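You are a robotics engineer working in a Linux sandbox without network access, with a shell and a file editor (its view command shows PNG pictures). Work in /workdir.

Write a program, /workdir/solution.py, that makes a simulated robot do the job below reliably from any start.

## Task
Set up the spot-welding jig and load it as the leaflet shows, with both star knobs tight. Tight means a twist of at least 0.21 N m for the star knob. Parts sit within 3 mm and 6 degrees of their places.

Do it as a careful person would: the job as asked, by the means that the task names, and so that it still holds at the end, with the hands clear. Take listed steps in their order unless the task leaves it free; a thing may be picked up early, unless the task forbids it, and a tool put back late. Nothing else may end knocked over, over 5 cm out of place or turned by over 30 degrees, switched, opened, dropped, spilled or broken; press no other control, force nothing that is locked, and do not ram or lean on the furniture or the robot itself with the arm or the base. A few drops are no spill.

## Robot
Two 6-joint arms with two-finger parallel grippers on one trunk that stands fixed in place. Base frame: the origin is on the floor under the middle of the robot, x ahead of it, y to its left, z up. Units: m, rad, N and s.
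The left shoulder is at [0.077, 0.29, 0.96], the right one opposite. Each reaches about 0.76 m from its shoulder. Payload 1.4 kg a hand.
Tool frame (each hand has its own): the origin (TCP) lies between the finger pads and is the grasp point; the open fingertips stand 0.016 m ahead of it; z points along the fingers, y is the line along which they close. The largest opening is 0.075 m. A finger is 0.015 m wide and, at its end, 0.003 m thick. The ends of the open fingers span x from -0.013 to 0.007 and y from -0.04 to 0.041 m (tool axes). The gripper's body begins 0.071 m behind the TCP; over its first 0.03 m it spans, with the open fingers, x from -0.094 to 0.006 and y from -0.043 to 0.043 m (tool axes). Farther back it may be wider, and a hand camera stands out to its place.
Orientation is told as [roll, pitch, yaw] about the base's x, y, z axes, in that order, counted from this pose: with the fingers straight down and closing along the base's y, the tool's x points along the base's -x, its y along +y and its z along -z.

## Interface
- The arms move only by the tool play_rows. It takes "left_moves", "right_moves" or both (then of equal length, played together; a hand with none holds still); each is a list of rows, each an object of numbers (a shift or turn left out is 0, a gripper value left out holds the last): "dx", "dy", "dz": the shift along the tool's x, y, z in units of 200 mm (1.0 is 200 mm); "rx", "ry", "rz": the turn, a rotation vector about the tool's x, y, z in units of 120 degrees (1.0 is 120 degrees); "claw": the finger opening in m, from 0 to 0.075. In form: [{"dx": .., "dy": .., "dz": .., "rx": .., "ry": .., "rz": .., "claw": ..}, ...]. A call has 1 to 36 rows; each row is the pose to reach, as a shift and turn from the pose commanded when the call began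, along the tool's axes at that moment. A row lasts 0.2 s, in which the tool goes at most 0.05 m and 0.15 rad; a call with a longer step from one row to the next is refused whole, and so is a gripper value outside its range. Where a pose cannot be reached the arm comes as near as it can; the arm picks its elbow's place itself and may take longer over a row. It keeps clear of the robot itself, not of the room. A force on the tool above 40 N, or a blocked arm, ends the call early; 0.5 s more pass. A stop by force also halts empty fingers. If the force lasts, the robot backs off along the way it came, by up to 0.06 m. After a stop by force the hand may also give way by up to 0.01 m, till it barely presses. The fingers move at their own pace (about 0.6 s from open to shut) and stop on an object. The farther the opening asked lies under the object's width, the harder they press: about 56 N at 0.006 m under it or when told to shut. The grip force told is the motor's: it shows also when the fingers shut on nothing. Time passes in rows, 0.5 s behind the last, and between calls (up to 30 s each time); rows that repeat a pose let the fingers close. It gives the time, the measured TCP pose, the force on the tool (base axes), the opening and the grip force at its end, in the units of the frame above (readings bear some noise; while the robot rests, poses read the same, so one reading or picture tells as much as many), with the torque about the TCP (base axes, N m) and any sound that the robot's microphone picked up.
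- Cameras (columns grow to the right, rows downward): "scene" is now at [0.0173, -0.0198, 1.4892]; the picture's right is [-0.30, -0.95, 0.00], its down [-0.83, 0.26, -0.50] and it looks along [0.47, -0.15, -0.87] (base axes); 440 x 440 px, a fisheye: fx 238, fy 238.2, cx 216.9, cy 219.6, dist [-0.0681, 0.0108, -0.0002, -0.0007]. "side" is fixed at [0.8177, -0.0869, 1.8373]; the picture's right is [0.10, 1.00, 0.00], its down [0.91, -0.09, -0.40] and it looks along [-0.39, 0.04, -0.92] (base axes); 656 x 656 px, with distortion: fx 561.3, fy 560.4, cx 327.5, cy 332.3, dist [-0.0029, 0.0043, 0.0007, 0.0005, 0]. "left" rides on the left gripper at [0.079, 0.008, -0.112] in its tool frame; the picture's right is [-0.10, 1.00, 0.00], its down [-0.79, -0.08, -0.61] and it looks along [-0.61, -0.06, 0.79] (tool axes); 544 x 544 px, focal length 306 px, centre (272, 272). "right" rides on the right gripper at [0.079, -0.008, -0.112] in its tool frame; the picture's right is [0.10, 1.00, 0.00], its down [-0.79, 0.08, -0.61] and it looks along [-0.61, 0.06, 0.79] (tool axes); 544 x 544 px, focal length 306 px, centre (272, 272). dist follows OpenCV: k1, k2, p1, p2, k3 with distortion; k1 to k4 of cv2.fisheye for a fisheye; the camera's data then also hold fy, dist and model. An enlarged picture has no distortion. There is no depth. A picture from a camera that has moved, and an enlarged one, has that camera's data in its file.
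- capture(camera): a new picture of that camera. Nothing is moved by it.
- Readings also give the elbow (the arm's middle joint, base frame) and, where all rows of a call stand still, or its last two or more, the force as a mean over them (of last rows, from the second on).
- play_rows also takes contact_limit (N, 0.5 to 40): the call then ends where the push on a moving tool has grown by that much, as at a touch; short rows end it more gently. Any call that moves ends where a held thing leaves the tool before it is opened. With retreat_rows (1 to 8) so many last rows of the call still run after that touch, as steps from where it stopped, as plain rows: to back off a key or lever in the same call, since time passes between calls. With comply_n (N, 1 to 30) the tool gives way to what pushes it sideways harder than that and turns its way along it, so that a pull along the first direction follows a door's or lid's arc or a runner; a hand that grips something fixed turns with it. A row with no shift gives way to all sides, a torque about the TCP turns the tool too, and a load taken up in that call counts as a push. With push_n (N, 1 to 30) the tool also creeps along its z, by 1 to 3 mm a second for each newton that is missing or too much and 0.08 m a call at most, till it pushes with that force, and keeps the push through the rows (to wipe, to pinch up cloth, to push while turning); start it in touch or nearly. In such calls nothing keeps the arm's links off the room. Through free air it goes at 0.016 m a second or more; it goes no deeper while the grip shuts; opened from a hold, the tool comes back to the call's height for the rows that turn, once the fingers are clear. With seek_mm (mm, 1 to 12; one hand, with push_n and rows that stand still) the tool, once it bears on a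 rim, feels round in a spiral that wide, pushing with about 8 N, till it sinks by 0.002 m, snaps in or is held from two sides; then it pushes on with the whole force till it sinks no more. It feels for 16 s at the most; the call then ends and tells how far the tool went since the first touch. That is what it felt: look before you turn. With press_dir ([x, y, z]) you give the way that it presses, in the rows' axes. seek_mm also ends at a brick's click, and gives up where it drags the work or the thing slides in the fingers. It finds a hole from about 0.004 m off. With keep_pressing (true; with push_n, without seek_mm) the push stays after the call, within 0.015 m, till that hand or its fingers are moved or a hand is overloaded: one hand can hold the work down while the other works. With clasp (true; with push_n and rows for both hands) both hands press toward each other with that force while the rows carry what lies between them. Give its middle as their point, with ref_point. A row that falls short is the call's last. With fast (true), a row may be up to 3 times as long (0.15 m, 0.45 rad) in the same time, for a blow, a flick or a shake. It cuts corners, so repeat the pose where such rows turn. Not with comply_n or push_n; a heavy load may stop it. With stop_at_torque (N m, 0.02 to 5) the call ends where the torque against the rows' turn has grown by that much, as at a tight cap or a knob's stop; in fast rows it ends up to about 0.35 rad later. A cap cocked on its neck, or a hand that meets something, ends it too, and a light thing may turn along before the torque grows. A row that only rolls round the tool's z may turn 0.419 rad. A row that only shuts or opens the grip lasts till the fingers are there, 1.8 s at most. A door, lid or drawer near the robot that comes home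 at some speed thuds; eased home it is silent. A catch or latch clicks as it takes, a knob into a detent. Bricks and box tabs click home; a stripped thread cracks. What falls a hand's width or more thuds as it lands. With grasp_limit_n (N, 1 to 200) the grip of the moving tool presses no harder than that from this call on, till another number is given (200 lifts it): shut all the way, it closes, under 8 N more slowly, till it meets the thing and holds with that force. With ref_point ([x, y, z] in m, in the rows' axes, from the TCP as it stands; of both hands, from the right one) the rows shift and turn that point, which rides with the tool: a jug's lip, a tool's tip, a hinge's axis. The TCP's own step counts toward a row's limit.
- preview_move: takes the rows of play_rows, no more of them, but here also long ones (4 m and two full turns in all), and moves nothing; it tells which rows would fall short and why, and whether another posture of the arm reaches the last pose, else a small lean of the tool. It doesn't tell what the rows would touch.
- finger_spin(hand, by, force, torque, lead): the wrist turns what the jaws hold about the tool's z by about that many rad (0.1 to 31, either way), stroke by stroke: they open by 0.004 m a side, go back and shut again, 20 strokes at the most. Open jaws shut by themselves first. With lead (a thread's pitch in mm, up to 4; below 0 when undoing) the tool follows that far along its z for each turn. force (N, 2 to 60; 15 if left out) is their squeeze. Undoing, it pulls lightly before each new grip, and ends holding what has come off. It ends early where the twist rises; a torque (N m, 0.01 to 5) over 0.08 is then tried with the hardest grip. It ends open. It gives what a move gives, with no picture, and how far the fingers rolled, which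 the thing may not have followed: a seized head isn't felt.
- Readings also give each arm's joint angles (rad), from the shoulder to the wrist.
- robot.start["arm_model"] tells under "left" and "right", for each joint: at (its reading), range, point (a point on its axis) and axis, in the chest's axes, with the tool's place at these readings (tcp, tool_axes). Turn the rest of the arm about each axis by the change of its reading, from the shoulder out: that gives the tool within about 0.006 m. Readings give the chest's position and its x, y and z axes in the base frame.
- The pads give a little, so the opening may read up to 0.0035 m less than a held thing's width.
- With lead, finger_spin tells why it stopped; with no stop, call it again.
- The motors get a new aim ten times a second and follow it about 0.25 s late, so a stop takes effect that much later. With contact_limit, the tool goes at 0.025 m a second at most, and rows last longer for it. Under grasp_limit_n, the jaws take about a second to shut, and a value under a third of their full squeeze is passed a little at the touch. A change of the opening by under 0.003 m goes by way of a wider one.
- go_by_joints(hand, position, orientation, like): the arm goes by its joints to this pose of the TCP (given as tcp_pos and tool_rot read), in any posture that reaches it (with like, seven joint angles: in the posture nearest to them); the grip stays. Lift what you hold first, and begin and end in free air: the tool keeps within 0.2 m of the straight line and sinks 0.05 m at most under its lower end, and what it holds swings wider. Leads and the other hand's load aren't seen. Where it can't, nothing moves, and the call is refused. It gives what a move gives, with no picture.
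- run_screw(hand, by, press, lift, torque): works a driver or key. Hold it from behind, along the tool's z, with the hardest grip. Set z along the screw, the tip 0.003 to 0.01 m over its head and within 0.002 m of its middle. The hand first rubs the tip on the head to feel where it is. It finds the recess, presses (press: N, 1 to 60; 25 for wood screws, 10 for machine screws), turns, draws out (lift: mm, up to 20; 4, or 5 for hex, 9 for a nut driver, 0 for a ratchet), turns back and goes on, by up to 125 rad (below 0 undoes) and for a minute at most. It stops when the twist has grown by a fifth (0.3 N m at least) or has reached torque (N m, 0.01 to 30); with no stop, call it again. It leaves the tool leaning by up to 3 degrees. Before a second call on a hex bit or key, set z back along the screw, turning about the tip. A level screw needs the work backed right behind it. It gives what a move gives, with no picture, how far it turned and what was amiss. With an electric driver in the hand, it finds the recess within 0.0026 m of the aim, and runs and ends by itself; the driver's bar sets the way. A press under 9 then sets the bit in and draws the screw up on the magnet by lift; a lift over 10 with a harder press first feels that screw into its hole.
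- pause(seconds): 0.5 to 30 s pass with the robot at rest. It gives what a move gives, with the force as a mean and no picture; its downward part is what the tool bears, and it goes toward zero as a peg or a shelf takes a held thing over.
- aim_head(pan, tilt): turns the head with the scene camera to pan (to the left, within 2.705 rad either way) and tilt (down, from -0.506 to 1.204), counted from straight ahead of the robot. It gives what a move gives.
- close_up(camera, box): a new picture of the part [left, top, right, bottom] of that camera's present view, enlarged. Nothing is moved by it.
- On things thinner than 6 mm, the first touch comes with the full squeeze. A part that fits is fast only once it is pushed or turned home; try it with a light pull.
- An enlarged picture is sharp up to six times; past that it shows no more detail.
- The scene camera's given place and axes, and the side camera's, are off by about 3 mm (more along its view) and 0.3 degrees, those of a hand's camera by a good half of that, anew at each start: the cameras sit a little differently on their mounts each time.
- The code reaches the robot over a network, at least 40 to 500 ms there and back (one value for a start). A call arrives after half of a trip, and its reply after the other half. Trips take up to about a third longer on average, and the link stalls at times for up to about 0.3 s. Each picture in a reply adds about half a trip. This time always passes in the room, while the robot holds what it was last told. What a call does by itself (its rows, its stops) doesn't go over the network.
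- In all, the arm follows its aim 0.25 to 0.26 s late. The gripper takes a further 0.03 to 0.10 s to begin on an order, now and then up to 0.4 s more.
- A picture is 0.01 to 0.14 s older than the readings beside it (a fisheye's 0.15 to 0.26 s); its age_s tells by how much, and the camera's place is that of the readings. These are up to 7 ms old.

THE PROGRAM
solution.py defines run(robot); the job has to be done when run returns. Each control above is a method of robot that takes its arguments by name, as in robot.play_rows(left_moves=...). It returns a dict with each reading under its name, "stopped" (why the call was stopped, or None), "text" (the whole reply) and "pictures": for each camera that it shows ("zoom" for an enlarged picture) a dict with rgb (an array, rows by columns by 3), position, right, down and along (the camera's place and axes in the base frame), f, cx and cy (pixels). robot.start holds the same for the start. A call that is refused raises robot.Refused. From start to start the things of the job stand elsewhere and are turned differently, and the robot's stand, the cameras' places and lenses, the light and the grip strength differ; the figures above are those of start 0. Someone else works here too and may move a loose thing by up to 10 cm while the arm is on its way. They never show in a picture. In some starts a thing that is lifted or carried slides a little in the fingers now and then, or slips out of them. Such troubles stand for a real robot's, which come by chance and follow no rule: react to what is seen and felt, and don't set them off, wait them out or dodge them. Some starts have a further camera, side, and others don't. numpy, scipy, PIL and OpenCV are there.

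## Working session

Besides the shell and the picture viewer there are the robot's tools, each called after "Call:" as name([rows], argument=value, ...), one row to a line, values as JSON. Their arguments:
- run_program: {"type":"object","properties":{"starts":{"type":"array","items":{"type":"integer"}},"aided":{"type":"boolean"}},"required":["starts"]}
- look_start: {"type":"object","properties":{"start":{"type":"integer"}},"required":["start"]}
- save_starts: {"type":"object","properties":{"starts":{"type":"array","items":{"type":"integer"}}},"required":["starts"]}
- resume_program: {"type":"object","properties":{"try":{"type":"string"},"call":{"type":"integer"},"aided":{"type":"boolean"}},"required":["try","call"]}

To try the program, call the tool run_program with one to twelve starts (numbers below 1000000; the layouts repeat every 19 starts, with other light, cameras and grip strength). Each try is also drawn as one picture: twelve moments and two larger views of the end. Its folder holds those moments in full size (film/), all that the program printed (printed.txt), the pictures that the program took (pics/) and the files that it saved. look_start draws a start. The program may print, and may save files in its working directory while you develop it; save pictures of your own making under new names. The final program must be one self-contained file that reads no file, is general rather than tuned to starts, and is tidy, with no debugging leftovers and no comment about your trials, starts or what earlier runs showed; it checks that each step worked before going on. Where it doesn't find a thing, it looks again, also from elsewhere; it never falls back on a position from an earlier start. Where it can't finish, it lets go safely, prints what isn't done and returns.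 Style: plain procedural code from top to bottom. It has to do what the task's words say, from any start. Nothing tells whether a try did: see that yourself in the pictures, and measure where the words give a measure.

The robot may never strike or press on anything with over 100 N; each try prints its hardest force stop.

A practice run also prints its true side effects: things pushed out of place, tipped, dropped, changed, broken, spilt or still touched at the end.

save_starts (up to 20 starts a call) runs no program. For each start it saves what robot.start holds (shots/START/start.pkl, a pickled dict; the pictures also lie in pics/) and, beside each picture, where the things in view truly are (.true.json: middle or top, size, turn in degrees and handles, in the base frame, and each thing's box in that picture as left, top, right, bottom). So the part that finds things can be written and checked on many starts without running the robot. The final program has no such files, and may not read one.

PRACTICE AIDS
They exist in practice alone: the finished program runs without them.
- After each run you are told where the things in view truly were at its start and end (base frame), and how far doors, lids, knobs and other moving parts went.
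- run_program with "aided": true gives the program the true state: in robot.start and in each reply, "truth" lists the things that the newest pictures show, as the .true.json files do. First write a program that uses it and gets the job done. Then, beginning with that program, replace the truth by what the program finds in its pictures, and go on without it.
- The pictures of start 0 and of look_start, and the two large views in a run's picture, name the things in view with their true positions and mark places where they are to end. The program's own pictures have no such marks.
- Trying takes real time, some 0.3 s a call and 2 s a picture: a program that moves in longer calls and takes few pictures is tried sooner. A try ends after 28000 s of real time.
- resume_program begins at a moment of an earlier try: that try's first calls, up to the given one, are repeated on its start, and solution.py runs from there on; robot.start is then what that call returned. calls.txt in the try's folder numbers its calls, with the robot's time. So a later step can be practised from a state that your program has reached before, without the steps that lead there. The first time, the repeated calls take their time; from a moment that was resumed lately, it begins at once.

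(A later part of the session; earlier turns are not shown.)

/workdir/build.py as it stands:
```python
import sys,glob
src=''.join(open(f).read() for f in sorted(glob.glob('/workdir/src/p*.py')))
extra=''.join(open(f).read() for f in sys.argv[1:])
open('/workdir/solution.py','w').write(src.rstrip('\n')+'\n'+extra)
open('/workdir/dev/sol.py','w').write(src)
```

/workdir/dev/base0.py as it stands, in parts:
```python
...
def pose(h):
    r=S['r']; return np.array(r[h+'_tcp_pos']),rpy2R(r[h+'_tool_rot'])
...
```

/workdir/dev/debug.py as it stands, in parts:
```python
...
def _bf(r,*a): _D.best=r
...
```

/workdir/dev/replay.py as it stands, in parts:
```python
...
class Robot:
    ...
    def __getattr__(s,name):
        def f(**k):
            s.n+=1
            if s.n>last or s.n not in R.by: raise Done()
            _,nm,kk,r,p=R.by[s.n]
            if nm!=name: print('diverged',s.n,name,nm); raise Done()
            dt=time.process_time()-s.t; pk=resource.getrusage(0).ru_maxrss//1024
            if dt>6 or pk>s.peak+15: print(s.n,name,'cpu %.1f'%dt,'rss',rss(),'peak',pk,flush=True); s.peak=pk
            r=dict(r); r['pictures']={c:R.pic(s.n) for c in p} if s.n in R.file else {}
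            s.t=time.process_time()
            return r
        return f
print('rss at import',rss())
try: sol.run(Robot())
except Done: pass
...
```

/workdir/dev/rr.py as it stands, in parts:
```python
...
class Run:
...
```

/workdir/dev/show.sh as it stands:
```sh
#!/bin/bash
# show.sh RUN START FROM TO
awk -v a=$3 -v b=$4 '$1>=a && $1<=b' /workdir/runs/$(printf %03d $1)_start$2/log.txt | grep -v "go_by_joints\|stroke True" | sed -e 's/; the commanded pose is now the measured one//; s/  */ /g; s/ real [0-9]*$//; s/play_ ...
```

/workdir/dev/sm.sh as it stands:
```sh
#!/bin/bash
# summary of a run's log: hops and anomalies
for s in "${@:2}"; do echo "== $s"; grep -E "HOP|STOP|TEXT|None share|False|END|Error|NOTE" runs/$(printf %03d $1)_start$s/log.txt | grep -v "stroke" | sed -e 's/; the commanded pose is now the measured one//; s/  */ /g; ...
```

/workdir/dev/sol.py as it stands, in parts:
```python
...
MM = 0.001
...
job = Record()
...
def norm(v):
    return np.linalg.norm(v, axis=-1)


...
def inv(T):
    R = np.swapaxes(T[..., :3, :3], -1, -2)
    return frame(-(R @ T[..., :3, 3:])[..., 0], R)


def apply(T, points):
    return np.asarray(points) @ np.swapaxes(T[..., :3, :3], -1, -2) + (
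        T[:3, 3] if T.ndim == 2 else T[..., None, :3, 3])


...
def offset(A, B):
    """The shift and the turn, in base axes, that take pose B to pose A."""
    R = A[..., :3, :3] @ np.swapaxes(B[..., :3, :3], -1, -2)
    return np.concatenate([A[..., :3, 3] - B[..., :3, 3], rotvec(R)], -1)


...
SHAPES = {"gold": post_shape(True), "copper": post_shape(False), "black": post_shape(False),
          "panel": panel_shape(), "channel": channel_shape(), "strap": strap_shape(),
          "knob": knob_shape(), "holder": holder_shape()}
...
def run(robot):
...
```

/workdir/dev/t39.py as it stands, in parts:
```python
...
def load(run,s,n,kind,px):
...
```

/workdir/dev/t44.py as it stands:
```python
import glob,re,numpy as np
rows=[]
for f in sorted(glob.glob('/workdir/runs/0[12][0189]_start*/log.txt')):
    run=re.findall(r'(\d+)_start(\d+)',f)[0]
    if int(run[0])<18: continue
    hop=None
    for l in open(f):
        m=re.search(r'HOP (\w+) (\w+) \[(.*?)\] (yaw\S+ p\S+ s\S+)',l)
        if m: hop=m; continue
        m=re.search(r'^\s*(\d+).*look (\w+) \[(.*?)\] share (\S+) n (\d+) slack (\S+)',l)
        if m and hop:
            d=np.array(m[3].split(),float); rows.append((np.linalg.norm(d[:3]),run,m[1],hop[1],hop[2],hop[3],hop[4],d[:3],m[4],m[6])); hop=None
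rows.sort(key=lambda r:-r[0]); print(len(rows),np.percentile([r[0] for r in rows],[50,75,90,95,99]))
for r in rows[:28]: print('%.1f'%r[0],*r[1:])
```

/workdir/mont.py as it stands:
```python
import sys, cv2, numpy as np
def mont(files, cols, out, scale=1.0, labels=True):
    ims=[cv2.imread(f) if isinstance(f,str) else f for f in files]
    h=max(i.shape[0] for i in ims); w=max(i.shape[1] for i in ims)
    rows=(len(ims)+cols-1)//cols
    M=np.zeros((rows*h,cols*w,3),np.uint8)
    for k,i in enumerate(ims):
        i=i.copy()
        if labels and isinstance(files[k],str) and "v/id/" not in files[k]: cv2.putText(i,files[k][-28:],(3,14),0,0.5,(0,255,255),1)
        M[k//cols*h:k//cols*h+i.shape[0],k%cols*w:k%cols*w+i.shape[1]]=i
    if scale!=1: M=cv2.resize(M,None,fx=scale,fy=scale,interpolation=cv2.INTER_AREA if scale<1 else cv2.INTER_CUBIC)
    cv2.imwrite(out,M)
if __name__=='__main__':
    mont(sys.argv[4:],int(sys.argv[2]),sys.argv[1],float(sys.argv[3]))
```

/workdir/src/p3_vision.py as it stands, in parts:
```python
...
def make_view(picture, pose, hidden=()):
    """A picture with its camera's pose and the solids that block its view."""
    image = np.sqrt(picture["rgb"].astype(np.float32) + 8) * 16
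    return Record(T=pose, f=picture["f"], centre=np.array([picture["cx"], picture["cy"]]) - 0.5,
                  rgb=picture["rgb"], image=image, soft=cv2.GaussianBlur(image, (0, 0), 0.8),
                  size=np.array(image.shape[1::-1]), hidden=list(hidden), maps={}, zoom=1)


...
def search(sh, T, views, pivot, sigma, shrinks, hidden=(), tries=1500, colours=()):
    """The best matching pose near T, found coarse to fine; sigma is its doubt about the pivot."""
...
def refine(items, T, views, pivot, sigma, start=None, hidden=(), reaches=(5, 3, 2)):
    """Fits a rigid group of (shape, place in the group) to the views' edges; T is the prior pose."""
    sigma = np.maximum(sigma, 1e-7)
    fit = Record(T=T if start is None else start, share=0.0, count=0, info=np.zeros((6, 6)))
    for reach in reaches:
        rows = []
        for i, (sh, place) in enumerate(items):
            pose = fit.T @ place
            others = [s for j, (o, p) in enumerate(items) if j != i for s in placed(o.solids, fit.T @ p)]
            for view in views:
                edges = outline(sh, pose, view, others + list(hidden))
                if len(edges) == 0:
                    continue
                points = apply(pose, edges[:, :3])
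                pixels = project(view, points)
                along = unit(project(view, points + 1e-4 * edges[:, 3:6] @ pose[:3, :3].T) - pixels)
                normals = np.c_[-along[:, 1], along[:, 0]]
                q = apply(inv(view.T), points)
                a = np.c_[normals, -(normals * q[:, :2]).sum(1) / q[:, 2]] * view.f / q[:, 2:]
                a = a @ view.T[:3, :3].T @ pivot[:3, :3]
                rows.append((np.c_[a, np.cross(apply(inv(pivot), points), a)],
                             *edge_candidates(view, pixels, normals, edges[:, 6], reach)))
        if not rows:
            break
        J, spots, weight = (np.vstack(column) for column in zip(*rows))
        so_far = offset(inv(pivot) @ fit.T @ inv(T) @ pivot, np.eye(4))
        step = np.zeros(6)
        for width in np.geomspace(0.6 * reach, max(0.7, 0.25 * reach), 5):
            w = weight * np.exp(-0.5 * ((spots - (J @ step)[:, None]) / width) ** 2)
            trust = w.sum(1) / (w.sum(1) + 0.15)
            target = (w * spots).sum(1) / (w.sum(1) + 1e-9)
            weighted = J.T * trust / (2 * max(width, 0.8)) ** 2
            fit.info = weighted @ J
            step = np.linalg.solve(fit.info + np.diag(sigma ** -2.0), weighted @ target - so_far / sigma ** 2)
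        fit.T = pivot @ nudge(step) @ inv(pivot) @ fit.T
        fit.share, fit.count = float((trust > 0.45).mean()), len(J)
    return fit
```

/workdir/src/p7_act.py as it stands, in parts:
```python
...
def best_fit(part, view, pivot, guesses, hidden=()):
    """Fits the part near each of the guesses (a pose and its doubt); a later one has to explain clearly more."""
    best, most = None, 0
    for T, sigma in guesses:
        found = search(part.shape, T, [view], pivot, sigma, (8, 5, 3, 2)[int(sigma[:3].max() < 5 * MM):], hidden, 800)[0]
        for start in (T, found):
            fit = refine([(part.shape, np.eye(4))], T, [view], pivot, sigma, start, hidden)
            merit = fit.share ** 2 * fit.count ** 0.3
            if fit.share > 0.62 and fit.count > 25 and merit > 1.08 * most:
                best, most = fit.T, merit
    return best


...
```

```bash
cd /workdir; cat dev/sn.sh; for s in 68 69 70 71 72 73 74 75 76 77; do echo "== $s"; grep -h "STOP\|TEXT\|NOTE\|None\|RESULT False\|END" runs/024_start$s/log.txt | grep -v "go_by_joints\|screwed True\|thread True\|stop_at_torque\|torque against\|twist" | sed -e 's/; the commanded pose is now the measured one//; s/  */ /g' | cut -c1-170; done; cd dev; sed -i "s/0\[12\]\[0189\]_start/024_start/" t44.py; python3 t44.py | head -12; grep -h sway ../runs/024_*/log.txt | awk '{print $NF}' | sort | uniq -c
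```

```text
#!/bin/bash
# short summary: sn.sh RUN START [FROM [TO]]
bash /workdir/dev/sm.sh $1 $2 | awk -v a=${3:-0} -v b=${4:-99999} '$1>=a && $1<=b' | grep -v "go_by_joints\|NOTE play_rows\|heard\|torque grew\|thread True" | sed -e 's/(array(//; s/array(//; s/)//g; s/NOTE //; s/^ *\([0-9]*\) [0-9]*/\1/; s/ *, */,/g; s/0\././g; s/share //; s/cost //' | cut -c1-115
== 68
 170 367 STOP play_rows stopped in row 13 (left hand): the held thing left the tool
 173 372 RESULT False 
 183 394 NOTE identify copper [633. 322.] (array([0.32, 0.24, 0.77]), 'up', array([-0.18, 0.98, -0.01])) share 0.96 n 257
 251 539 NOTE missed copper 0
 261 559 NOTE missed copper 1
 269 575 NOTE missed copper 2
 277 602 NOTE play_rows ['the left tool went since the first touch: [-0.0031, 0.0015, -0.0066]', 'stopped in row 2 (left hand): it sank and bears again, or is held from t
 277 602 STOP play_rows stopped in row 2 (left hand): it sank and bears again, or is held from two sides
 367 807 NOTE play_rows ['the right tool went since the first touch: [-0.0004, 0.0002, -0.0009]']
 398 893 NOTE play_rows ['the right tool went since the first touch: [0.0001, -0.0013, -0.0009]']
 403 900 RESULT False 
 414 929 NOTE identify channel [905. 201.] (array([ 0.47, -0.05, 0.79]), 'up', array([-0.01, 0.11, 0.99])) share 0.86 n 212
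 451 1025 NOTE identify strap [918. 140.] (array([ 0.58, -0.09, 0.75]), 'up', array([-0.22, -0.03, 0.98])) share 0.96 n 345
 492 1118 NOTE set aside
 505 1141 RESULT False 
 514 1168 NOTE identify strap [1109. 172.] (array([ 0.54, -0.33, 0.74]), 'up', array([-0.01, -0.01, 1. ])) share 1.00 n 372
 656 1561 STOP play_rows stopped in row 3 (left hand): the torque grew by the amount asked
 661 1567 STOP play_rows stopped in row 3 (left hand): the torque grew by the amount asked
 757 1848 STOP play_rows stopped in row 27 (right hand): the torque grew by the amount asked
 763 1859 STOP play_rows stopped in row 3 (right hand): the torque grew by the amount asked
 774 1874 END real 1608
== 69
 212 515 look black None share 0.34 n 124 slack 0.71
 215 520 look black None share 0.31 n 127 slack 0.75
 218 525 look black None share 0.29 n 127 slack 0.75
 221 530 look black None share 0.33 n 127 slack 0.75
 225 539 RESULT False 
 234 564 NOTE identify black [356. 372.] (array([0.26, 0.53, 0.77]), 'up', array([-0.01, 0.01, 1. ])) share 0.94 n 259
 534 1389 STOP play_rows stopped in row 17 (left hand): the torque grew by the amount asked
 539 1399 STOP play_rows stopped in row 3 (left hand): the torque grew by the amount asked
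 638 1716 STOP play_rows stopped in row 17 (left hand): the torque grew by the amount asked
 643 1725 STOP play_rows stopped in row 3 (left hand): the torque grew by the amount asked
 655 1744 END real 1368
== 70
 331 738 jig right None share 0.58 n 632
 337 769 NOTE play_rows ['the right tool went since the first touch: [-0.0003, -0.0014, 0.0003]']
 337 769 NOTE missed channel 0
 343 778 jig right None share 0.61 n 631
 530 1270 STOP play_rows stopped in row 18 (left hand): the torque grew by the amount asked
 535 1277 STOP play_rows stopped in row 3 (left hand): the torque grew by the amount asked
 632 1564 STOP play_rows stopped in row 19 (left hand): the torque grew by the amount asked
 637 1573 STOP play_rows stopped in row 3 (left hand): the torque grew by the amount asked
 649 1590 END real 1359
== 71
 94 217 NOTE missed gold 0
 555 1287 STOP play_rows stopped in row 16 (right hand): the torque grew by the amount asked
 562 1296 STOP play_rows stopped in row 3 (right hand): the torque grew by the amount asked
 687 1611 STOP play_rows stopped in row 4 (right hand): the torque grew by the amount asked
 692 1617 STOP play_rows stopped in row 3 (right hand): the torque grew by the amount asked
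 704 1634 END real 1409
== 72
 507 1181 STOP play_rows stopped in row 3 (right hand): the torque grew by the amount asked
 512 1188 STOP play_rows stopped in row 3 (right hand): the torque grew by the amount asked
 635 1533 STOP play_rows stopped in row 16 (right hand): the torque grew by the amount asked
 640 1541 STOP play_rows stopped in row 3 (right hand): the torque grew by the amount asked
 651 1555 END real 1275
== 73
 150 367 NOTE missed gold 0
 157 382 NOTE missed gold 1
 234 562 look black None share 0.42 n 135 slack 0.67
 237 566 look black None share 0.50 n 136 slack 0.68
 243 577 RESULT False 
 252 605 NOTE identify black [586. 222.] (array([0.45, 0.32, 0.77]), 'up', array([0.03, 0.05, 1. ])) share 0.92 n 261
 363 869 RESULT False 
 374 902 NOTE identify channel [979. 206.] (array([ 0.46, -0.15, 0.8 ]), 'up', array([ 0.01, -0.04, 1. ])) share 0.90 n 316
 546 1397 STOP play_rows stopped in row 3 (left hand): the torque grew by the amount asked
 551 1404 STOP play_rows stopped in row 3 (left hand): the torque grew by the amount asked
 592 1511 NOTE identify knob [946. 338.] (array([ 0.31, -0.11, 0.76]), 'up', array([0.06, 0.15, 0.99])) share 0.98 n 315
 677 1788 STOP play_rows stopped in row 26 (right hand): the torque grew by the amount asked
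 682 1798 STOP play_rows stopped in row 3 (right hand): the torque grew by the amount asked
 693 1814 END real 1472
== 74
 400 919 NOTE set aside
 427 975 RESULT False 
 438 1005 NOTE identify strap [1063. 238.] (array([ 0.44, -0.26, 0.75]), 'up', array([0.01, 0.02, 1. ])) share 0.97 n 361
 580 1376 STOP play_rows stopped in row 3 (left hand): the torque grew by the amount asked
 585 1382 STOP play_rows stopped in row 3 (left hand): the torque grew by the amount asked
 629 1486 NOTE identify knob [901. 259.] (array([ 0.4 , -0.06, 0.75]), 'up', array([ 0.03, -0.01, 1. ])) share 1.00 n 323
 743 1794 STOP play_rows stopped in row 3 (right hand): the torque grew by the amount asked
 748 1801 STOP play_rows stopped in row 2 (right hand): the torque grew by the amount asked
 760 1818 END real 1635
== 75
 37 92 jig right None share 0.47 n 433
 525 1251 STOP play_rows stopped in row 27 (left hand): the torque grew by the amount asked
 531 1262 STOP play_rows stopped in row 3 (left hand): the torque grew by the amount asked
 559 1320 NOTE thread False [ 0.7 -3. 15.6 -0.6 -1.1 0.2] F [-2.0, -1.7, -2.2]
 559 1320 NOTE missed knob 0
 568 1340 NOTE thread False [ 1.2 -3.9 14.3 -0.6 -1. -0. ] F [0.4, -0.5, -2.0]
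 568 1340 NOTE missed knob 1
 646 1582 STOP play_rows stopped in row 27 (left hand): the torque grew by the amount asked
 651 1592 STOP play_rows stopped in row 3 (left hand): the torque grew by the amount asked
 663 1610 END real 1323
== 76
 312 717 RESULT False 
 321 743 NOTE identify channel [973. 211.] (array([ 0.46, -0.15, 0.79]), 'up', array([-0.06, -0.03, 1. ])) share 0.94 n 247
 513 1276 STOP play_rows stopped in row 27 (right hand): the torque grew by the amount asked
 519 1287 STOP play_rows stopped in row 3 (right hand): the torque grew by the amount asked
 621 1595 STOP play_rows stopped in row 16 (left hand): the torque grew by the amount asked
 626 1603 STOP play_rows stopped in row 3 (left hand): the torque grew by the amount asked
 638 1621 END real 1332
== 77
 293 586 look panel None share 0.28 n 271 slack 0.10
 296 590 look panel None share 0.29 n 244 slack 0.11
 299 593 look panel None share 0.29 n 240 slack 0.10
 302 597 look panel None share 0.24 n 244 slack 0.10
 306 604 RESULT False 
 318 636 NOTE identify panel [1021. 355.] (array([ 0.31, -0.18, 0.74]), 'up', array([-0.01, -0. , 1. ])) share 0.97 n 560
 336 675 jig left None share 0.00 n 0
 559 1238 STOP play_rows stopped in row 27 (left hand): the torque grew by the amount asked
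 564 1247 STOP play_rows stopped in row 3 (left hand): the torque grew by the amount asked
 665 1525 STOP play_rows stopped in row 5 (left hand): the torque grew by the amount asked
 670 1531 STOP play_rows stopped in row 3 (left hand): the torque grew by the amount asked
 682 1546 END real 1317
168 [1.36747943 1.90653401 2.68215462 3.20446324 4.25970786]
48.6 ('024', '73') 240 black left 0.44 0.27 0.78 yaw75 p0 s0 [11.2 47.3  0.3] 0.99 0.68
5.4 ('024', '73') 260 black right  0.58 -0.13  0.78 yaw45 p27 s0 [ 4.5  2.6 -1.4] 0.89 0.10
3.7 ('024', '75') 250 black left 0.6  0.42 0.76 yaw-11 p30 s0 [ 2.3 -2.2 -1.9] 0.95 0.26
3.5 ('024', '71') 81 gold left 0.49 0.32 0.77 yaw60 p27 s0 [ 1.3  2.6 -2. ] 0.91 0.62
3.5 ('024', '68') 109 gold left 0.57 0.11 0.77 yaw-45 p27 s0 [ 1.7 -3.  -0.4] 0.90 0.13
3.4 ('024', '76') 432 knob right 0.27 0.13 0.76 yaw127 p10 s0 [-2.3  1.   2.3] 0.93 0.25
3.4 ('024', '70') 367 channel left  0.65 -0.    0.76 yaw-8 p47 s0 [ 2.4 -2.  -1.3] 0.98 0.06
3.4 ('024', '74') 250 black right  0.68 -0.1   0.77 yaw45 p53 s0 [1.7 2.9 0.3] 0.89 0.11
3.3 ('024', '73') 599 knob right  0.31 -0.11  0.77 yaw61 p9 s1 [-1.  -3.  -0.9] 0.90 0.87
3.0 ('024', '70') 446 knob left 0.28 0.62 0.76 yaw14 p0 s0 [ 0.5 -0.8  2.9] 0.92 0.54
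3.0 ('024', '76') 296 channel right  0.48 -0.5   0.76 yaw-84 p10 s0 [ 0.1 -2.3  1.9] 0.97 0.29
     11 2
```

```bash
cd /workdir && f(){ echo "== $1"; bash dev/show.sh 24 $1 $2 $3 135 | grep -v "settle\|fingers\|rise\|sway"; }; f 68 232 284; f 68 383 404; f 73 352 364; f 76 302 313; f 68 468 505;  f 74 378 428
```

```text
== 68
235 survey lack [] cop_0.72
235 HOP copper left [0.36 0.4 0.76] yaw121 p-37 s0 -> left [ 0.46 -0.05 0.78] yaw0 p53 s0 seat cost 6.3 w 25
238 look copper [ 0.6 -1.7 -0.3 0. 0. -1.7] share 0.97 n 122 slack 0.68
244 inhand [-0.6 -0.1 -1. -0. -1.4 0. ] share 0.92 n 96
248 inhand [ 0.8 0.3 0.8 -0.2 0. 0.2] share 0.88 n 99
248 jig left [-0.2 -0.2 0.4 -0.1 -0.1 -0.1] share 0.90 n 688
251 home [-0. 1.8 11.5 0.7 -0.7 0.8] F [-6.9, 5.5, 9.1]
251 NOTE missed copper 0
256 inhand [ 0. -0.1 0.2 -0. 0.6 0.1] share 0.87 n 109
256 jig left [-0.1 -0.2 0.5 -0.1 -0. -0.1] share 0.89 n 686
261 home [-0.4 1.5 12. 0.8 -0.9 0.6] F [-8.1, 4.9, 9.6]
261 NOTE missed copper 1
266 inhand [ 0. -0.1 -0.1 -0.1 -0.3 0.1] share 0.82 n 99
266 jig left [-0.2 -0.3 0.5 -0.1 -0. -0.1] share 0.91 n 695
269 home [ 0.7 1. 11.3 0.4 -0.8 0.7] F [-5.9, 4.3, 7.8]
269 NOTE missed copper 2
274 inhand [-0.2 0.2 0.2 -0. -0.2 0. ] share 0.87 n 99
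274 jig left [-0.1 -0.1 0.5 -0.1 -0. -0.1] share 0.91 n 690
277 NOTE play_rows ['the left tool went since the first touch: [-0.0031, 0.0015, -0.0066]', 'stopped in row 2 (left hand): it sank and 
277 STOP in row 2 (left hand): it sank and bears again, or is held from two sides
277 home [-3.9 1.9 5.4 -1.8 -4.9 2.2] F [-0.7, -1.3, 0.1]
282 look copper [ 3.7 -0. 3.2 0.2 -0. 0. ] share 0.72 n 93 slack 0.78
282 RESULT True 
== 68
388 inhand [-0.3 -0.6 0.7 -0.3 -0.1 -0.2] share 0.87 n 164
392 inhand [ 0.7 0.1 3.9 -0.4 -1.3 0. ] share 0.85 n 166
392 jig right [-0.7 0.1 -0.3 -0. 0. 0.1] share 0.88 n 256
398 NOTE play_rows ['the right tool went since the first touch: [0.0001, -0.0013, -0.0009]']
398 home [-0.9 -1.6 1.2 3.8 -4.8 0.1] F [3.0, 1.9, 7.8]
403 look channel [ 0.6 -5.3 0.2 0.1 -0.1 -0.9] share 0.72 n 160 slack 0.33
403 RESULT False 
== 73
354 inhand [ 0. 0.1 -0.2 -0.3 -0. 0.1] share 0.86 n 159
354 jig right [ 0.3 0. -0.2 0. 0.1 0.1] share 0.91 n 266
358 home [ 0.3 -0.4 1. -0.1 -0.1 0. ] F [3.4, 0.3, 3.3]
363 look channel [ 3.3 -0.9 -9.9 -0. -0. 0. ] share 0.94 n 71 slack 0.34
363 RESULT False 
== 76
305 inhand [ 0.4 -0.1 1.6 0.1 -0.3 0. ] share 0.91 n 170
305 jig right [-0.1 0.2 -0. 0.1 -0. 0.1] share 0.93 n 275
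307 home [-0.1 0.5 1.3 -0.3 0.1 -0. ] F [3.0, 0.9, 3.9]
312 look channel [ 5.5 0.3 -2.7 -0. -0.1 0.1] share 0.95 n 86 slack 0.41
312 RESULT False 
== 68
469 inhand [ 0. 0. -0.3 0. -0.3 -0. ] share 0.80 n 149
469 jig right [ 0.2 -0.8 0.4 -0.1 0.1 0.1] share 0.96 n 170
471 home [ 0.2 1.1 -0.2 0.2 -0. -0. ] F [0.2, -0.2, 1.9]
476 look strap [ 0.6 -2.4 0.4 -0.1 0. 0.1] share 0.95 n 149 slack 0.28
476 RESULT True 
482 survey lack [] 
482 HOP strap right [ 0.57 -0.09 0.77] yaw-3 p27 s-1 -> right [0.46 0.11 0.81] yaw90 p40 s0 seat cost 4.8 w 26
486 look strap [-1.9 -0. -0. -1.4 2. 0.6] share 0.87 n 162 slack 0.20
492 inhand [ -6.1 -0.2 -10.4 1.2 12.9 -0.7] share 0.93 n 107
492 NOTE set aside
496 inhand [ -5.8 0.3 -18. 0. -6.3 1. ] share 0.92 n 115
500 inhand [ 0.2 0. 0.8 -0.1 0.4 0.3] share 0.96 n 108
502 home [ 0.9 -0.5 0.6 0. -0.3 -0.2] F [-1.3, -0.3, 2.0]
505 RESULT False 
== 74
382 look strap [ 1.1 0.8 0.7 -0. 0.1 0.2] share 0.95 n 170 slack 0.08
382 RESULT True 
388 survey lack [] 
388 HOP strap right [ 0.46 -0.27 0.76] yaw26 p34 s0 -> right [ 0.56 -0.15 0.81] yaw90 p34 s0 seat cost 5.5 w 26
391 look strap [ 0.9 0.9 -0.5 -0. 0.1 0.1] share 0.83 n 157 slack 0.91
396 inhand [-0.2 0.4 0.2 -0.1 -0.5 0. ] share 0.82 n 130
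400 inhand [-7.6 0.2 -9.3 0.7 18.1 -0.1] share 0.95 n 128
400 jig right [1.4 0.4 0.7 0.2 0. 0.1] share 0.81 n 389
400 NOTE set aside
405 inhand [-10.4 -0.5 -8.7 0.9 -4.9 -1. ] share 0.86 n 108
410 inhand [ 8.4 0.8 11.5 -1.9 5.1 1.6] share 0.89 n 133
414 inhand [-14.7 -1.1 -4.8 1.1 -4.6 0.9] share 0.83 n 130
418 inhand [ 5.4 -0.2 16.3 0.2 4.6 -0.1] share 0.99 n 110
422 inhand [-2.3 -0.3 2.7 0.9 -0.1 -1.2] share 0.96 n 110
424 home [-1.1 0.1 -3.5 -0.1 0.3 -0.1] F [-0.2, -0.4, 0.1]
427 RESULT False 
```

```bash
cd /workdir && d=runs/024_start74/dbg; e=runs/024_start68/dbg; python3 mont.py v/a.png 4 0.36 $d/0396_*hand.jpg $d/0400_*hand.jpg $d/0405_*hand.jpg $d/0410_*hand.jpg $d/0414_*hand.jpg $d/0422_*hand.jpg $e/0486_*look.jpg $e/0492_*hand.jpg; bash dev/show.sh 24 68 419 451 135 | grep -v "settle\|fingers\|rise\|sway"; cd dev; python3 - <<'EOF'
from rr import *
R=Run(24,74)
for n in (396,400,405,410,414,418,422,424,427):
    r=R.by[n][3]; print(n,[(t['centre'],t['yaw'],t.get('size')) for t in r.get('truth',[]) if 'strap' in t['name'] and t['centre'][1]<0],[c[3]['right_tcp_pos'] for c in R.calls if c[0]<=n and 'right_tcp_pos' in c[3]][-1])
R=Run(24,68)
for n in (392,403,409,414,440,445,451):
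    r=R.by[n][3]; print(n,[(t['name'][:7],t['centre'],t['yaw']) for t in r.get('truth',[]) if ('strap' in t['name'] or 'chann' in t['name'])])
EOF
```

```text
422 look channel [ 2.6 0.5 0.4 -0. -0.1 0.2] share 0.95 n 184 slack 0.13
428 inhand [-1.4 -0.3 3.5 0.9 -1. -0.8] share 0.99 n 133
432 inhand [-0.1 -0.1 0.4 0.6 -0. -0.5] share 0.95 n 134
432 jig right [ 0.1 0.2 0.4 -0. -0. 0.1] share 0.90 n 259
434 home [ 1.3 0.5 0.6 0.1 -0.6 0. ] F [-0.4, 0.6, 0.4]
439 look channel [ 1. -0.9 1.6 0. -0.1 0.2] share 0.81 n 156 slack 0.16
439 RESULT True 
445 survey lack [] str?0.76
451 NOTE identify strap [918. 140.] (array([ 0.58, -0.09, 0.75]), 'up', array([-0.22, -0.03, 0.98])) share 0.96 n 345
396 [([0.472, -0.255, 0.787], -154.0, [0.082, 0.026, 0.012])] [0.4581, -0.2611, 0.7964]
400 [([0.558, -0.136, 0.828], -90.0, [0.082, 0.026, 0.012])] [0.5568, -0.1522, 0.8417]
405 [([0.444, -0.252, 0.762], -120.0, [0.082, 0.026, 0.012])] [0.4348, -0.2653, 0.7716]
410 [([0.505, -0.342, 0.759], -180.0, [0.082, 0.026, 0.012])] [0.4902, -0.339, 0.7679]
414 [([0.445, -0.253, 0.762], -120.0, [0.082, 0.026, 0.012])] [0.435, -0.2657, 0.7719]
418 [([0.503, -0.342, 0.759], 180.0, [0.082, 0.026, 0.012])] [0.4887, -0.3393, 0.7678]
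422 [([0.445, -0.253, 0.766], -120.0, [0.082, 0.026, 0.012])] [0.4356, -0.2655, 0.7759]
424 [([0.441, -0.255, 0.75], -121.0, [0.082, 0.026, 0.012])] [0.4316, -0.2679, 0.7597]
427 [([0.438, -0.256, 0.746], -119.0, [0.082, 0.026, 0.012])] [0.4263, -0.2699, 0.8022]
392 [('steel c', [0.695, -0.384, 0.751], 170.0), ('clamp s', [0.575, -0.087, 0.756], -3.0), ('steel c', [0.462, -0.05, 0.822], -90.0), ('clamp s', [0.306, -0.065, 0.746], -50.0)]
403 [('steel c', [0.695, -0.384, 0.751], 170.0), ('clamp s', [0.575, -0.087, 0.756], -3.0), ('steel c', [0.46, -0.052, 0.801], -90.0), ('clamp s', [0.306, -0.065, 0.746], -50.0)]
409 [('steel c', [0.695, -0.384, 0.751], 170.0), ('clamp s', [0.575, -0.087, 0.756], -3.0), ('steel c', [0.46, -0.051, 0.799], -90.0), ('clamp s', [0.306, -0.065, 0.746], -50.0)]
414 [('steel c', [0.695, -0.384, 0.751], 170.0), ('clamp s', [0.575, -0.087, 0.756], -3.0), ('steel c', [0.46, -0.051, 0.799], -90.0), ('clamp s', [0.306, -0.065, 0.746], -50.0)]
440 [('steel c', [0.46, 0.049, 0.799], 90.0), ('clamp s', [0.575, -0.087, 0.756], -3.0), ('steel c', [0.46, -0.051, 0.799], -90.0), ('clamp s', [0.306, -0.065, 0.746], -50.0)]
445 [('steel c', [0.46, 0.049, 0.799], 90.0), ('clamp s', [0.575, -0.087, 0.756], -3.0), ('steel c', [0.46, -0.051, 0.799], -90.0), ('clamp s', [0.306, -0.065, 0.746], -50.0)]
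451 [('steel c', [0.46, 0.049, 0.799], 90.0), ('clamp s', [0.575, -0.087, 0.756], -3.0), ('steel c', [0.46, -0.051, 0.799], -90.0), ('clamp s', [0.306, -0.065, 0.746], -50.0)]
```

View /workdir/v/a.png

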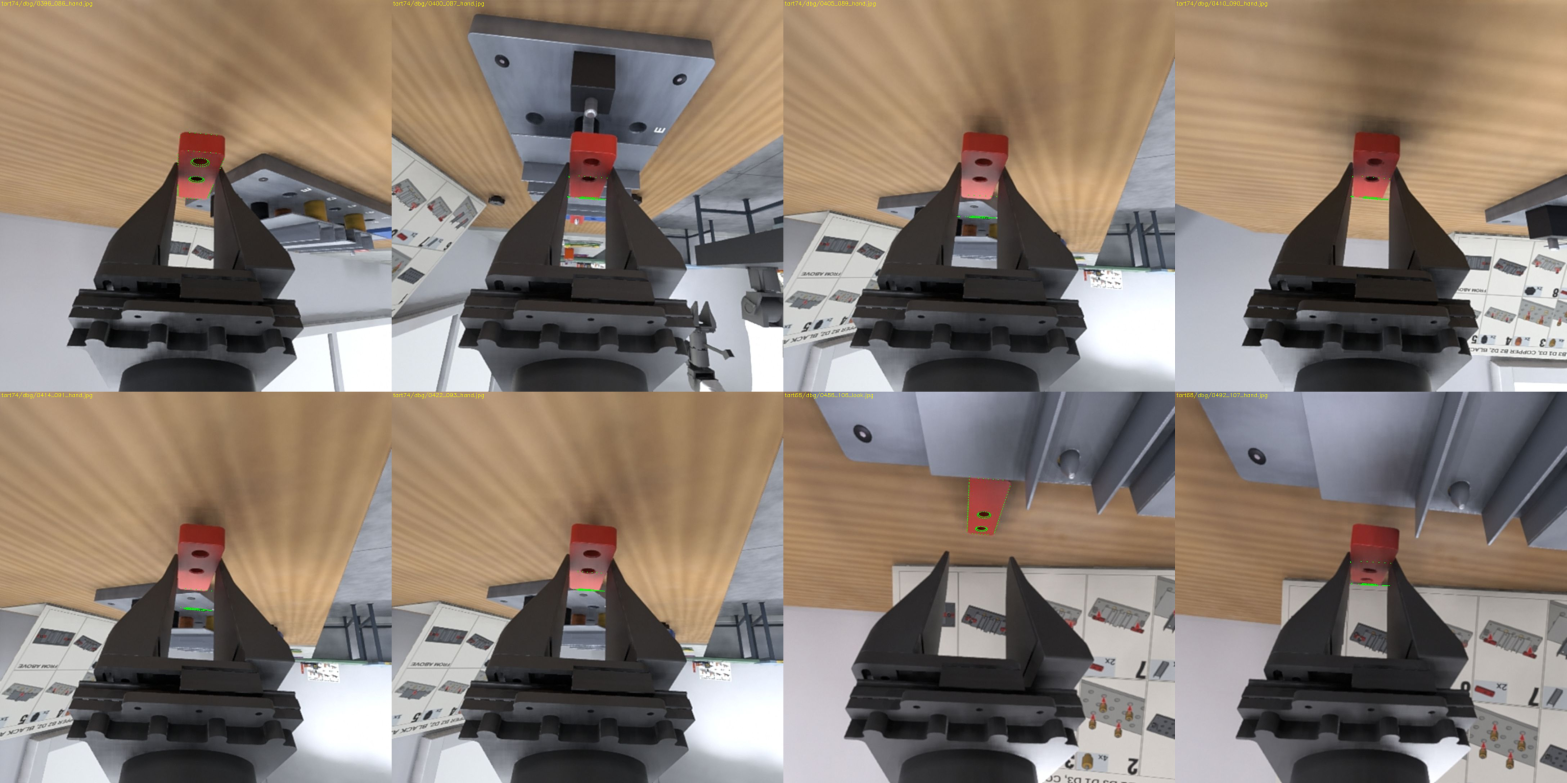

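Call:
save_starts(starts=[68,69,70,71,72,73,74,75,76,77])

```text
shots/68: start.pkl, pics/000_scene.true.json, pics/000_right.true.json, pics/000_left.true.json, pics/000_side.true.json
shots/69: start.pkl, pics/000_scene.true.json, pics/000_right.true.json, pics/000_left.true.json, pics/000_side.true.json
shots/70: start.pkl, pics/000_scene.true.json, pics/000_right.true.json, pics/000_left.true.json, pics/000_side.true.json
shots/71: start.pkl, pics/000_scene.true.json, pics/000_right.true.json, pics/000_left.true.json, pics/000_side.true.json
shots/72: start.pkl, pics/000_scene.true.json, pics/000_right.true.json, pics/000_left.true.json, pics/000_side.true.json
shots/73: start.pkl, pics/000_scene.true.json, pics/000_right.true.json, pics/000_left.true.json, pics/000_side.true.json
shots/74: start.pkl, pics/000_scene.true.json, pics/000_right.true.json, pics/000_left.true.json, pics/000_side.true.json
shots/75: start.pkl, pics/000_scene.true.json, pics/000_right.true.json, pics/000_left.true.json, pics/000_side.true.json
shots/76: start.pkl, pics/000_scene.true.json, pics/000_right.true.json, pics/000_left.true.json, pics/000_side.true.json
shots/77: start.pkl, pics/000_scene.true.json, pics/000_right.true.json, pics/000_left.true.json, pics/000_side.true.json
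```

```bash
cd /workdir/dev && python3 - <<'EOF'
s=open('replay.py').read()
s=s.replace("print('rss at import',rss())","""bench=[]; robot=Robot(); _bf=sol.best_fit
def bf(part,view,pivot,guesses,hidden=()):
    r=_bf(part,view,pivot,guesses,hidden); n=robot.n
    bench.append(dict(n=n,file=R.file[n],kind=part.kind,T=view.T,f=view.f,centre=view.centre,vh=view.hidden,tool=view.tool,pivot=pivot,guesses=guesses,hidden=hidden,result=r,plate=job.plate,
        truth=[t for t in R.by[n][3].get('truth',[])])); return r
sol.best_fit=bf""").replace("sol.run(Robot())","sol.run(robot)")
s=s.replace("if dt>6 or pk>s.peak+15:","if False:")
s+="pickle.dump(bench,open(f'/workdir/v/bench_{sys.argv[1]}_{sys.argv[2]}.pkl','wb'))\n"
open('replay2.py','w').write(s)
EOF
export OMP_NUM_THREADS=1; (for s in 68 70 72 74 76; do python3 replay2.py 24 $s; done > /tmp/a.txt 2>&1 & for s in 69 71 73 75 77; do python3 replay2.py 24 $s; done > /tmp/b.txt 2>&1; wait); cat /tmp/a.txt /tmp/b.txt | grep -v "jig is set"
```

```text
end 336 350 cpu 149.213327774
end 316 321 cpu 109.034221471
end 312 316 cpu 76.039268034
end 337 337 cpu 95.659481601
end 323 334 cpu 101.823734259
end 318 329 cpu 103.926643215
end 324 324 cpu 96.082660195
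end 339 339 cpu 103.139709453
end 324 324 cpu 73.824525759
end 316 327 cpu 117.076336949
```

```bash
cd /workdir && python3 - <<'EOF'
p='src/p3_vision.py'; s=open(p).read()
if 'extent' not in s:
    s=s.replace('''    """Fits a rigid group of (shape, place in the group) to the views' edges; T is the prior pose."""''','''    """Fits a rigid group of (shape, place in the group) to the views' edges; T is the prior pose.

    Tells the count of edge points in view, the share of them that lie on edges, and how many patches of picture these cover.
    """''')
    s=s.replace("share=0.0, count=0, info","share=0.0, count=0, extent=0, info")
    s=s.replace("rows.append((np.c_[a, np.cross(apply(inv(pivot), points), a)],\n","rows.append((np.c_[a, np.cross(apply(inv(pivot), points), a)], pixels,\n")
    s=s.replace("J, spots, weight = (np.vstack","J, pixels, spots, weight = (np.vstack")
    s=s.replace("        fit.share, fit.count = float((trust > 0.45).mean()), len(J)\n","        fit.share, fit.count = float((trust > 0.45).mean()), len(J)\n        fit.extent = len(np.unique(pixels[trust > 0.45] // 6, axis=0))\n")
    open(p,'w').write(s)
EOF
python3 build.py dev/debug.py; cd dev; cat > t49.py <<'EOF'
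from rr import *
out=[]
for f in sys.argv[2:]:
  for b in pickle.load(open(f,'rb')):
    view=make_view(dict(rgb=cv2.imread(b['file'])[:,:,::-1].copy(),f=b['f'],cx=b['centre'][0]+.5,cy=b['centre'][1]+.5),b['T'],b['vh']); sh=SHAPES[b['kind']]; c=[]
    for T,sigma in b['guesses']:
        found=search(sh,T,[view],b['pivot'],sigma,(8,5,3,2)[int(sigma[:3].max()<5*MM):],b['hidden'],800)[0]
        for start in (T,found):
            fit=refine([(sh,np.eye(4))],T,[view],b['pivot'],sigma,start,b['hidden']); c.append((fit.T,fit.share,fit.count,fit.extent))
    out.append(dict(f=f[-6:-4],n=b['n'],kind=b['kind'],hand=np.allclose(b['pivot'],b['tool']),T=b['guesses'][0][0],c=c,truth=b['truth'],plate=b['plate']))
pickle.dump(out,open(sys.argv[1],'wb'))
EOF
export OMP_NUM_THREADS=1; (python3 t49.py /tmp/c1.pkl ../v/bench_24_6[89].pkl ../v/bench_24_7[012].pkl & python3 t49.py /tmp/c2.pkl ../v/bench_24_7[34567].pkl; wait); cat > t50.py <<'EOF'
from rr import *
B=pickle.load(open('/tmp/c1.pkl','rb'))+pickle.load(open('/tmp/c2.pkl','rb')); print(len(B))
def pick(c,m,ok=lambda x:True):
    best,most=None,0
    for x in c:
        if x[1]>.62 and x[2]>25 and ok(x) and m(x)>1.08*most: best,most=x,m(x)
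    return best
def d(b,x): return None if x is None else ((offset(x[0],b['T'])*np.r_[[1000]*3,[57.3]*3]).round().astype(int).tolist(),round(x[1],2),x[2],x[3])
old=lambda x:x[1]**2*x[2]**.3
for name,new in (('ext.3',lambda x:x[1]**2*x[3]**.3),('ext.6',lambda x:x[1]**1.5*x[3]**.6)):
  print(name)
  for b in B:
    o,n=pick(b['c'],old),pick(b['c'],new)
    if o is not n and norm(offset(o[0],n[0])[:3])>1.5*MM: print(b['f'],b['n'],b['kind'],'H'*b['hand'],d(b,o),'->',d(b,n))
for k in SHAPES:
    e=[pick(b['c'],old) for b in B if b['kind']==k]; e=[x for x in e if x]
    if e: print(k,len(e),'extent',np.percentile([x[3] for x in e],[0,2,10,50]),'ratio',np.percentile([x[3]/x[2] for x in e],[0,2,10,50]))
EOF
python3 t50.py
```

```text
721
ext.3
68 439 channel  ([1, -1, 2, 0, 0, 0], 0.81, 156, 103) -> ([3, -1, -8, 0, 0, 0], 0.93, 72, 58)
68 492 strap H ([1, 0, 12, -1, 13, -1], 0.94, 111, 12) -> ([1, -1, 0, 0, 0, 0], 0.85, 119, 36)
68 496 strap H ([-1, 0, -2, 0, 1, 0], 0.78, 108, 14) -> ([4, 0, 0, 0, 5, 0], 0.86, 35, 17)
74 396 strap H ([-4, -1, 1, -10, 20, 0], 0.87, 118, 15) -> ([0, 0, 0, 0, 0, 0], 0.82, 130, 56)
74 400 strap H ([0, 1, 12, -18, 0, 0], 0.95, 128, 17) -> ([0, 0, 0, 0, 0, 0], 0.8, 129, 53)
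74 606 knob H ([-3, 2, 0, 1, 1, 0], 0.82, 125, 36) -> ([0, 1, 0, 0, 0, 0], 0.78, 131, 41)
77 409 channel H ([0, 1, -1, 0, 0, 0], 0.96, 139, 82) -> ([1, -2, -2, -1, -1, 0], 1.0, 139, 84)
ext.6
68 492 strap H ([1, 0, 12, -1, 13, -1], 0.94, 111, 12) -> ([1, -1, 0, 0, 0, 0], 0.85, 119, 36)
68 496 strap H ([-1, 0, -2, 0, 1, 0], 0.78, 108, 14) -> ([4, 0, 0, 0, 5, 0], 0.86, 35, 17)
74 396 strap H ([-4, -1, 1, -10, 20, 0], 0.87, 118, 15) -> ([0, 0, 0, 0, 0, 0], 0.82, 130, 56)
74 400 strap H ([0, 1, 12, -18, 0, 0], 0.95, 128, 17) -> ([0, 0, 0, 0, 0, 0], 0.8, 129, 53)
74 414 strap H ([5, 8, 12, 3, -4, 1], 0.82, 119, 14) -> ([0, 0, 0, 0, 0, 0], 0.74, 125, 19)
74 606 knob H ([-3, 2, 0, 1, 1, 0], 0.82, 125, 36) -> ([0, 1, 0, 0, 0, 0], 0.78, 131, 41)
74 610 knob H ([-4, 1, -1, 3, 6, 0], 0.84, 139, 30) -> ([0, 0, 0, 0, 0, 0], 0.75, 122, 42)
76 312 channel  ([3, 0, -9, 0, 0, 0], 0.93, 73, 59) -> ([1, -1, 2, 0, 0, 0], 0.78, 165, 98)
gold 166 extent [41.  44.3 47.  51. ] ratio [0.28 0.32 0.34 0.44]
copper 91 extent [31.  36.8 41.  46. ] ratio [0.28 0.31 0.34 0.42]
black 89 extent [30.  32.  37.8 44. ] ratio [0.28 0.3  0.33 0.44]
panel 49 extent [136.   137.92 169.   182.  ] ratio [0.68 0.71 0.72 0.79]
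channel 86 extent [ 59.   71.2  77.  103. ] ratio [0.46 0.46 0.52 0.64]
strap 98 extent [12.  14.  39.3 74. ] ratio [0.11 0.13 0.26 0.45]
knob 132 extent [30.   43.44 52.   57.  ] ratio [0.21 0.3  0.33 0.38]
```

```bash
cd /workdir && python3 - <<'EOF'
p='src/p7_act.py'; s=open(p).read()
s=s.replace('''            merit = fit.share ** 2 * fit.count ** 0.3
            if fit.share > 0.62 and fit.count > 25 and merit > 1.08 * most:''','''            merit = fit.share ** 1.5 * fit.extent ** 0.6
            if fit.share > 0.62 and fit.extent > 20 and merit > 1.08 * most:''')
open(p,'w').write(s)
EOF
python3 build.py dev/debug.py; python3 mont.py v/a.png 2 0.6 runs/024_start70/dbg/0331_*jig.jpg runs/024_start75/dbg/0037_*jig.jpg; f(){ echo "== $1"; bash dev/show.sh 24 $1 $2 $3 135 | grep -v "settle\|fingers\|rise\|sway"; }; f 70 319 350; f 75 543 580; f 73 136 166
```

```text
== 70
323 inhand [ 0.6 1.1 0.9 -1.5 -0.1 0.7] share 0.98 n 162
327 inhand [-1.6 0.1 2.9 -2. -0.5 1.8] share 0.92 n 167
327 jig right [-0.9 0.2 0.6 0.1 -0.3 0.1] share 0.88 n 382
331 inhand [-0. -0.1 0.1 -0.1 0. 0.2] share 0.91 n 168
331 jig right None share 0.58 n 632
337 NOTE play_rows ['the right tool went since the first touch: [-0.0003, -0.0014, 0.0003]']
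337 home [ 1.4 1.7 9.6 8.2 -7.2 -0. ] F [2.2, 3.2, 7.2]
337 NOTE missed channel 0
343 inhand [ 2.7 -0.9 0.5 2. 5.7 -1.3] share 0.93 n 159
343 jig right None share 0.61 n 631
347 inhand [ 0.1 -0.1 -0.5 0.1 -0.1 -0.1] share 0.96 n 159
347 jig right [-0.9 0.2 0.5 0.1 -0.3 0.1] share 0.90 n 367
== 75
546 look knob [ 0.2 -0.2 -0.1 0.1 0. -0.9] share 0.89 n 149 slack 0.07
551 inhand [-0.8 0.6 0.7 0.2 -0.1 -0.1] share 0.89 n 131
555 inhand [-0.2 0.1 0. -0.1 -0.5 0.1] share 0.84 n 127
555 jig left [-0.5 0.4 -0.2 -0.1 0.1 0. ] share 0.88 n 139
557 home [ 2.8 -0.9 2.1 0. -0.8 -0.1] F [0.8, 0.2, 4.7]
559 NOTE thread False [ 0.7 -3. 15.6 -0.6 -1.1 0.2] F [-2.0, -1.7, -2.2]
559 NOTE missed knob 0
564 inhand [-0.1 0. 0.2 -0.1 -0.3 0. ] share 0.89 n 127
564 jig left [-0.3 0.4 -0.4 -0.1 0. -0.1] share 0.87 n 149
566 home [-0.3 -0.2 2.4 -0.1 -0.3 0.1] F [-0.4, 1.3, 2.6]
568 NOTE thread False [ 1.2 -3.9 14.3 -0.6 -1. -0. ] F [0.4, -0.5, -2.0]
568 NOTE missed knob 1
573 inhand [-0.1 -0. 0.2 -0. -0.2 -0. ] share 0.88 n 128
573 jig left [-0.1 0.3 -0.6 -0. 0. -0. ] share 0.85 n 155
575 home [ 0.5 1.1 -0. 0.3 -0.1 -0.1] F [0.2, 0.2, 3.6]
577 NOTE thread True [ 1.4 1.8 1.1 -0.1 -0.7 0.8] F [-0.4, -1.1, -9.4]
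== 73
138 look gold [ 1.5 -0.3 0.6 0. 0.2 0. ] share 0.99 n 142 slack 0.23
144 inhand [-0.2 0.1 0.4 -0.2 -0.2 0.1] share 0.91 n 109
148 inhand [ 0.1 -0. -0.2 0. -0. -0. ] share 0.87 n 109
148 jig left [-0.1 -1.2 0.6 0.1 0.1 -0.1] share 0.94 n 785
150 home [ 0.8 -0.4 11.8 -0.1 -0.2 -0.1] F [-2.0, 1.3, 7.1]
150 NOTE missed gold 0
155 inhand [ 0.1 -0. -0.1 0. -0.1 -0. ] share 0.90 n 109
155 jig left [ 0. -1. 0.7 0.1 0.1 -0.1] share 0.93 n 783
157 home [ 0.1 0.1 11.9 0.2 -0. 0.3] F [-1.4, 1.7, 5.6]
157 NOTE missed gold 1
162 inhand [ 0. -0. -0. 0. -0. -0.] share 0.91 n 109
162 jig left [ 0.1 -0.7 0.7 0. 0.1 -0.1] share 0.93 n 779
```

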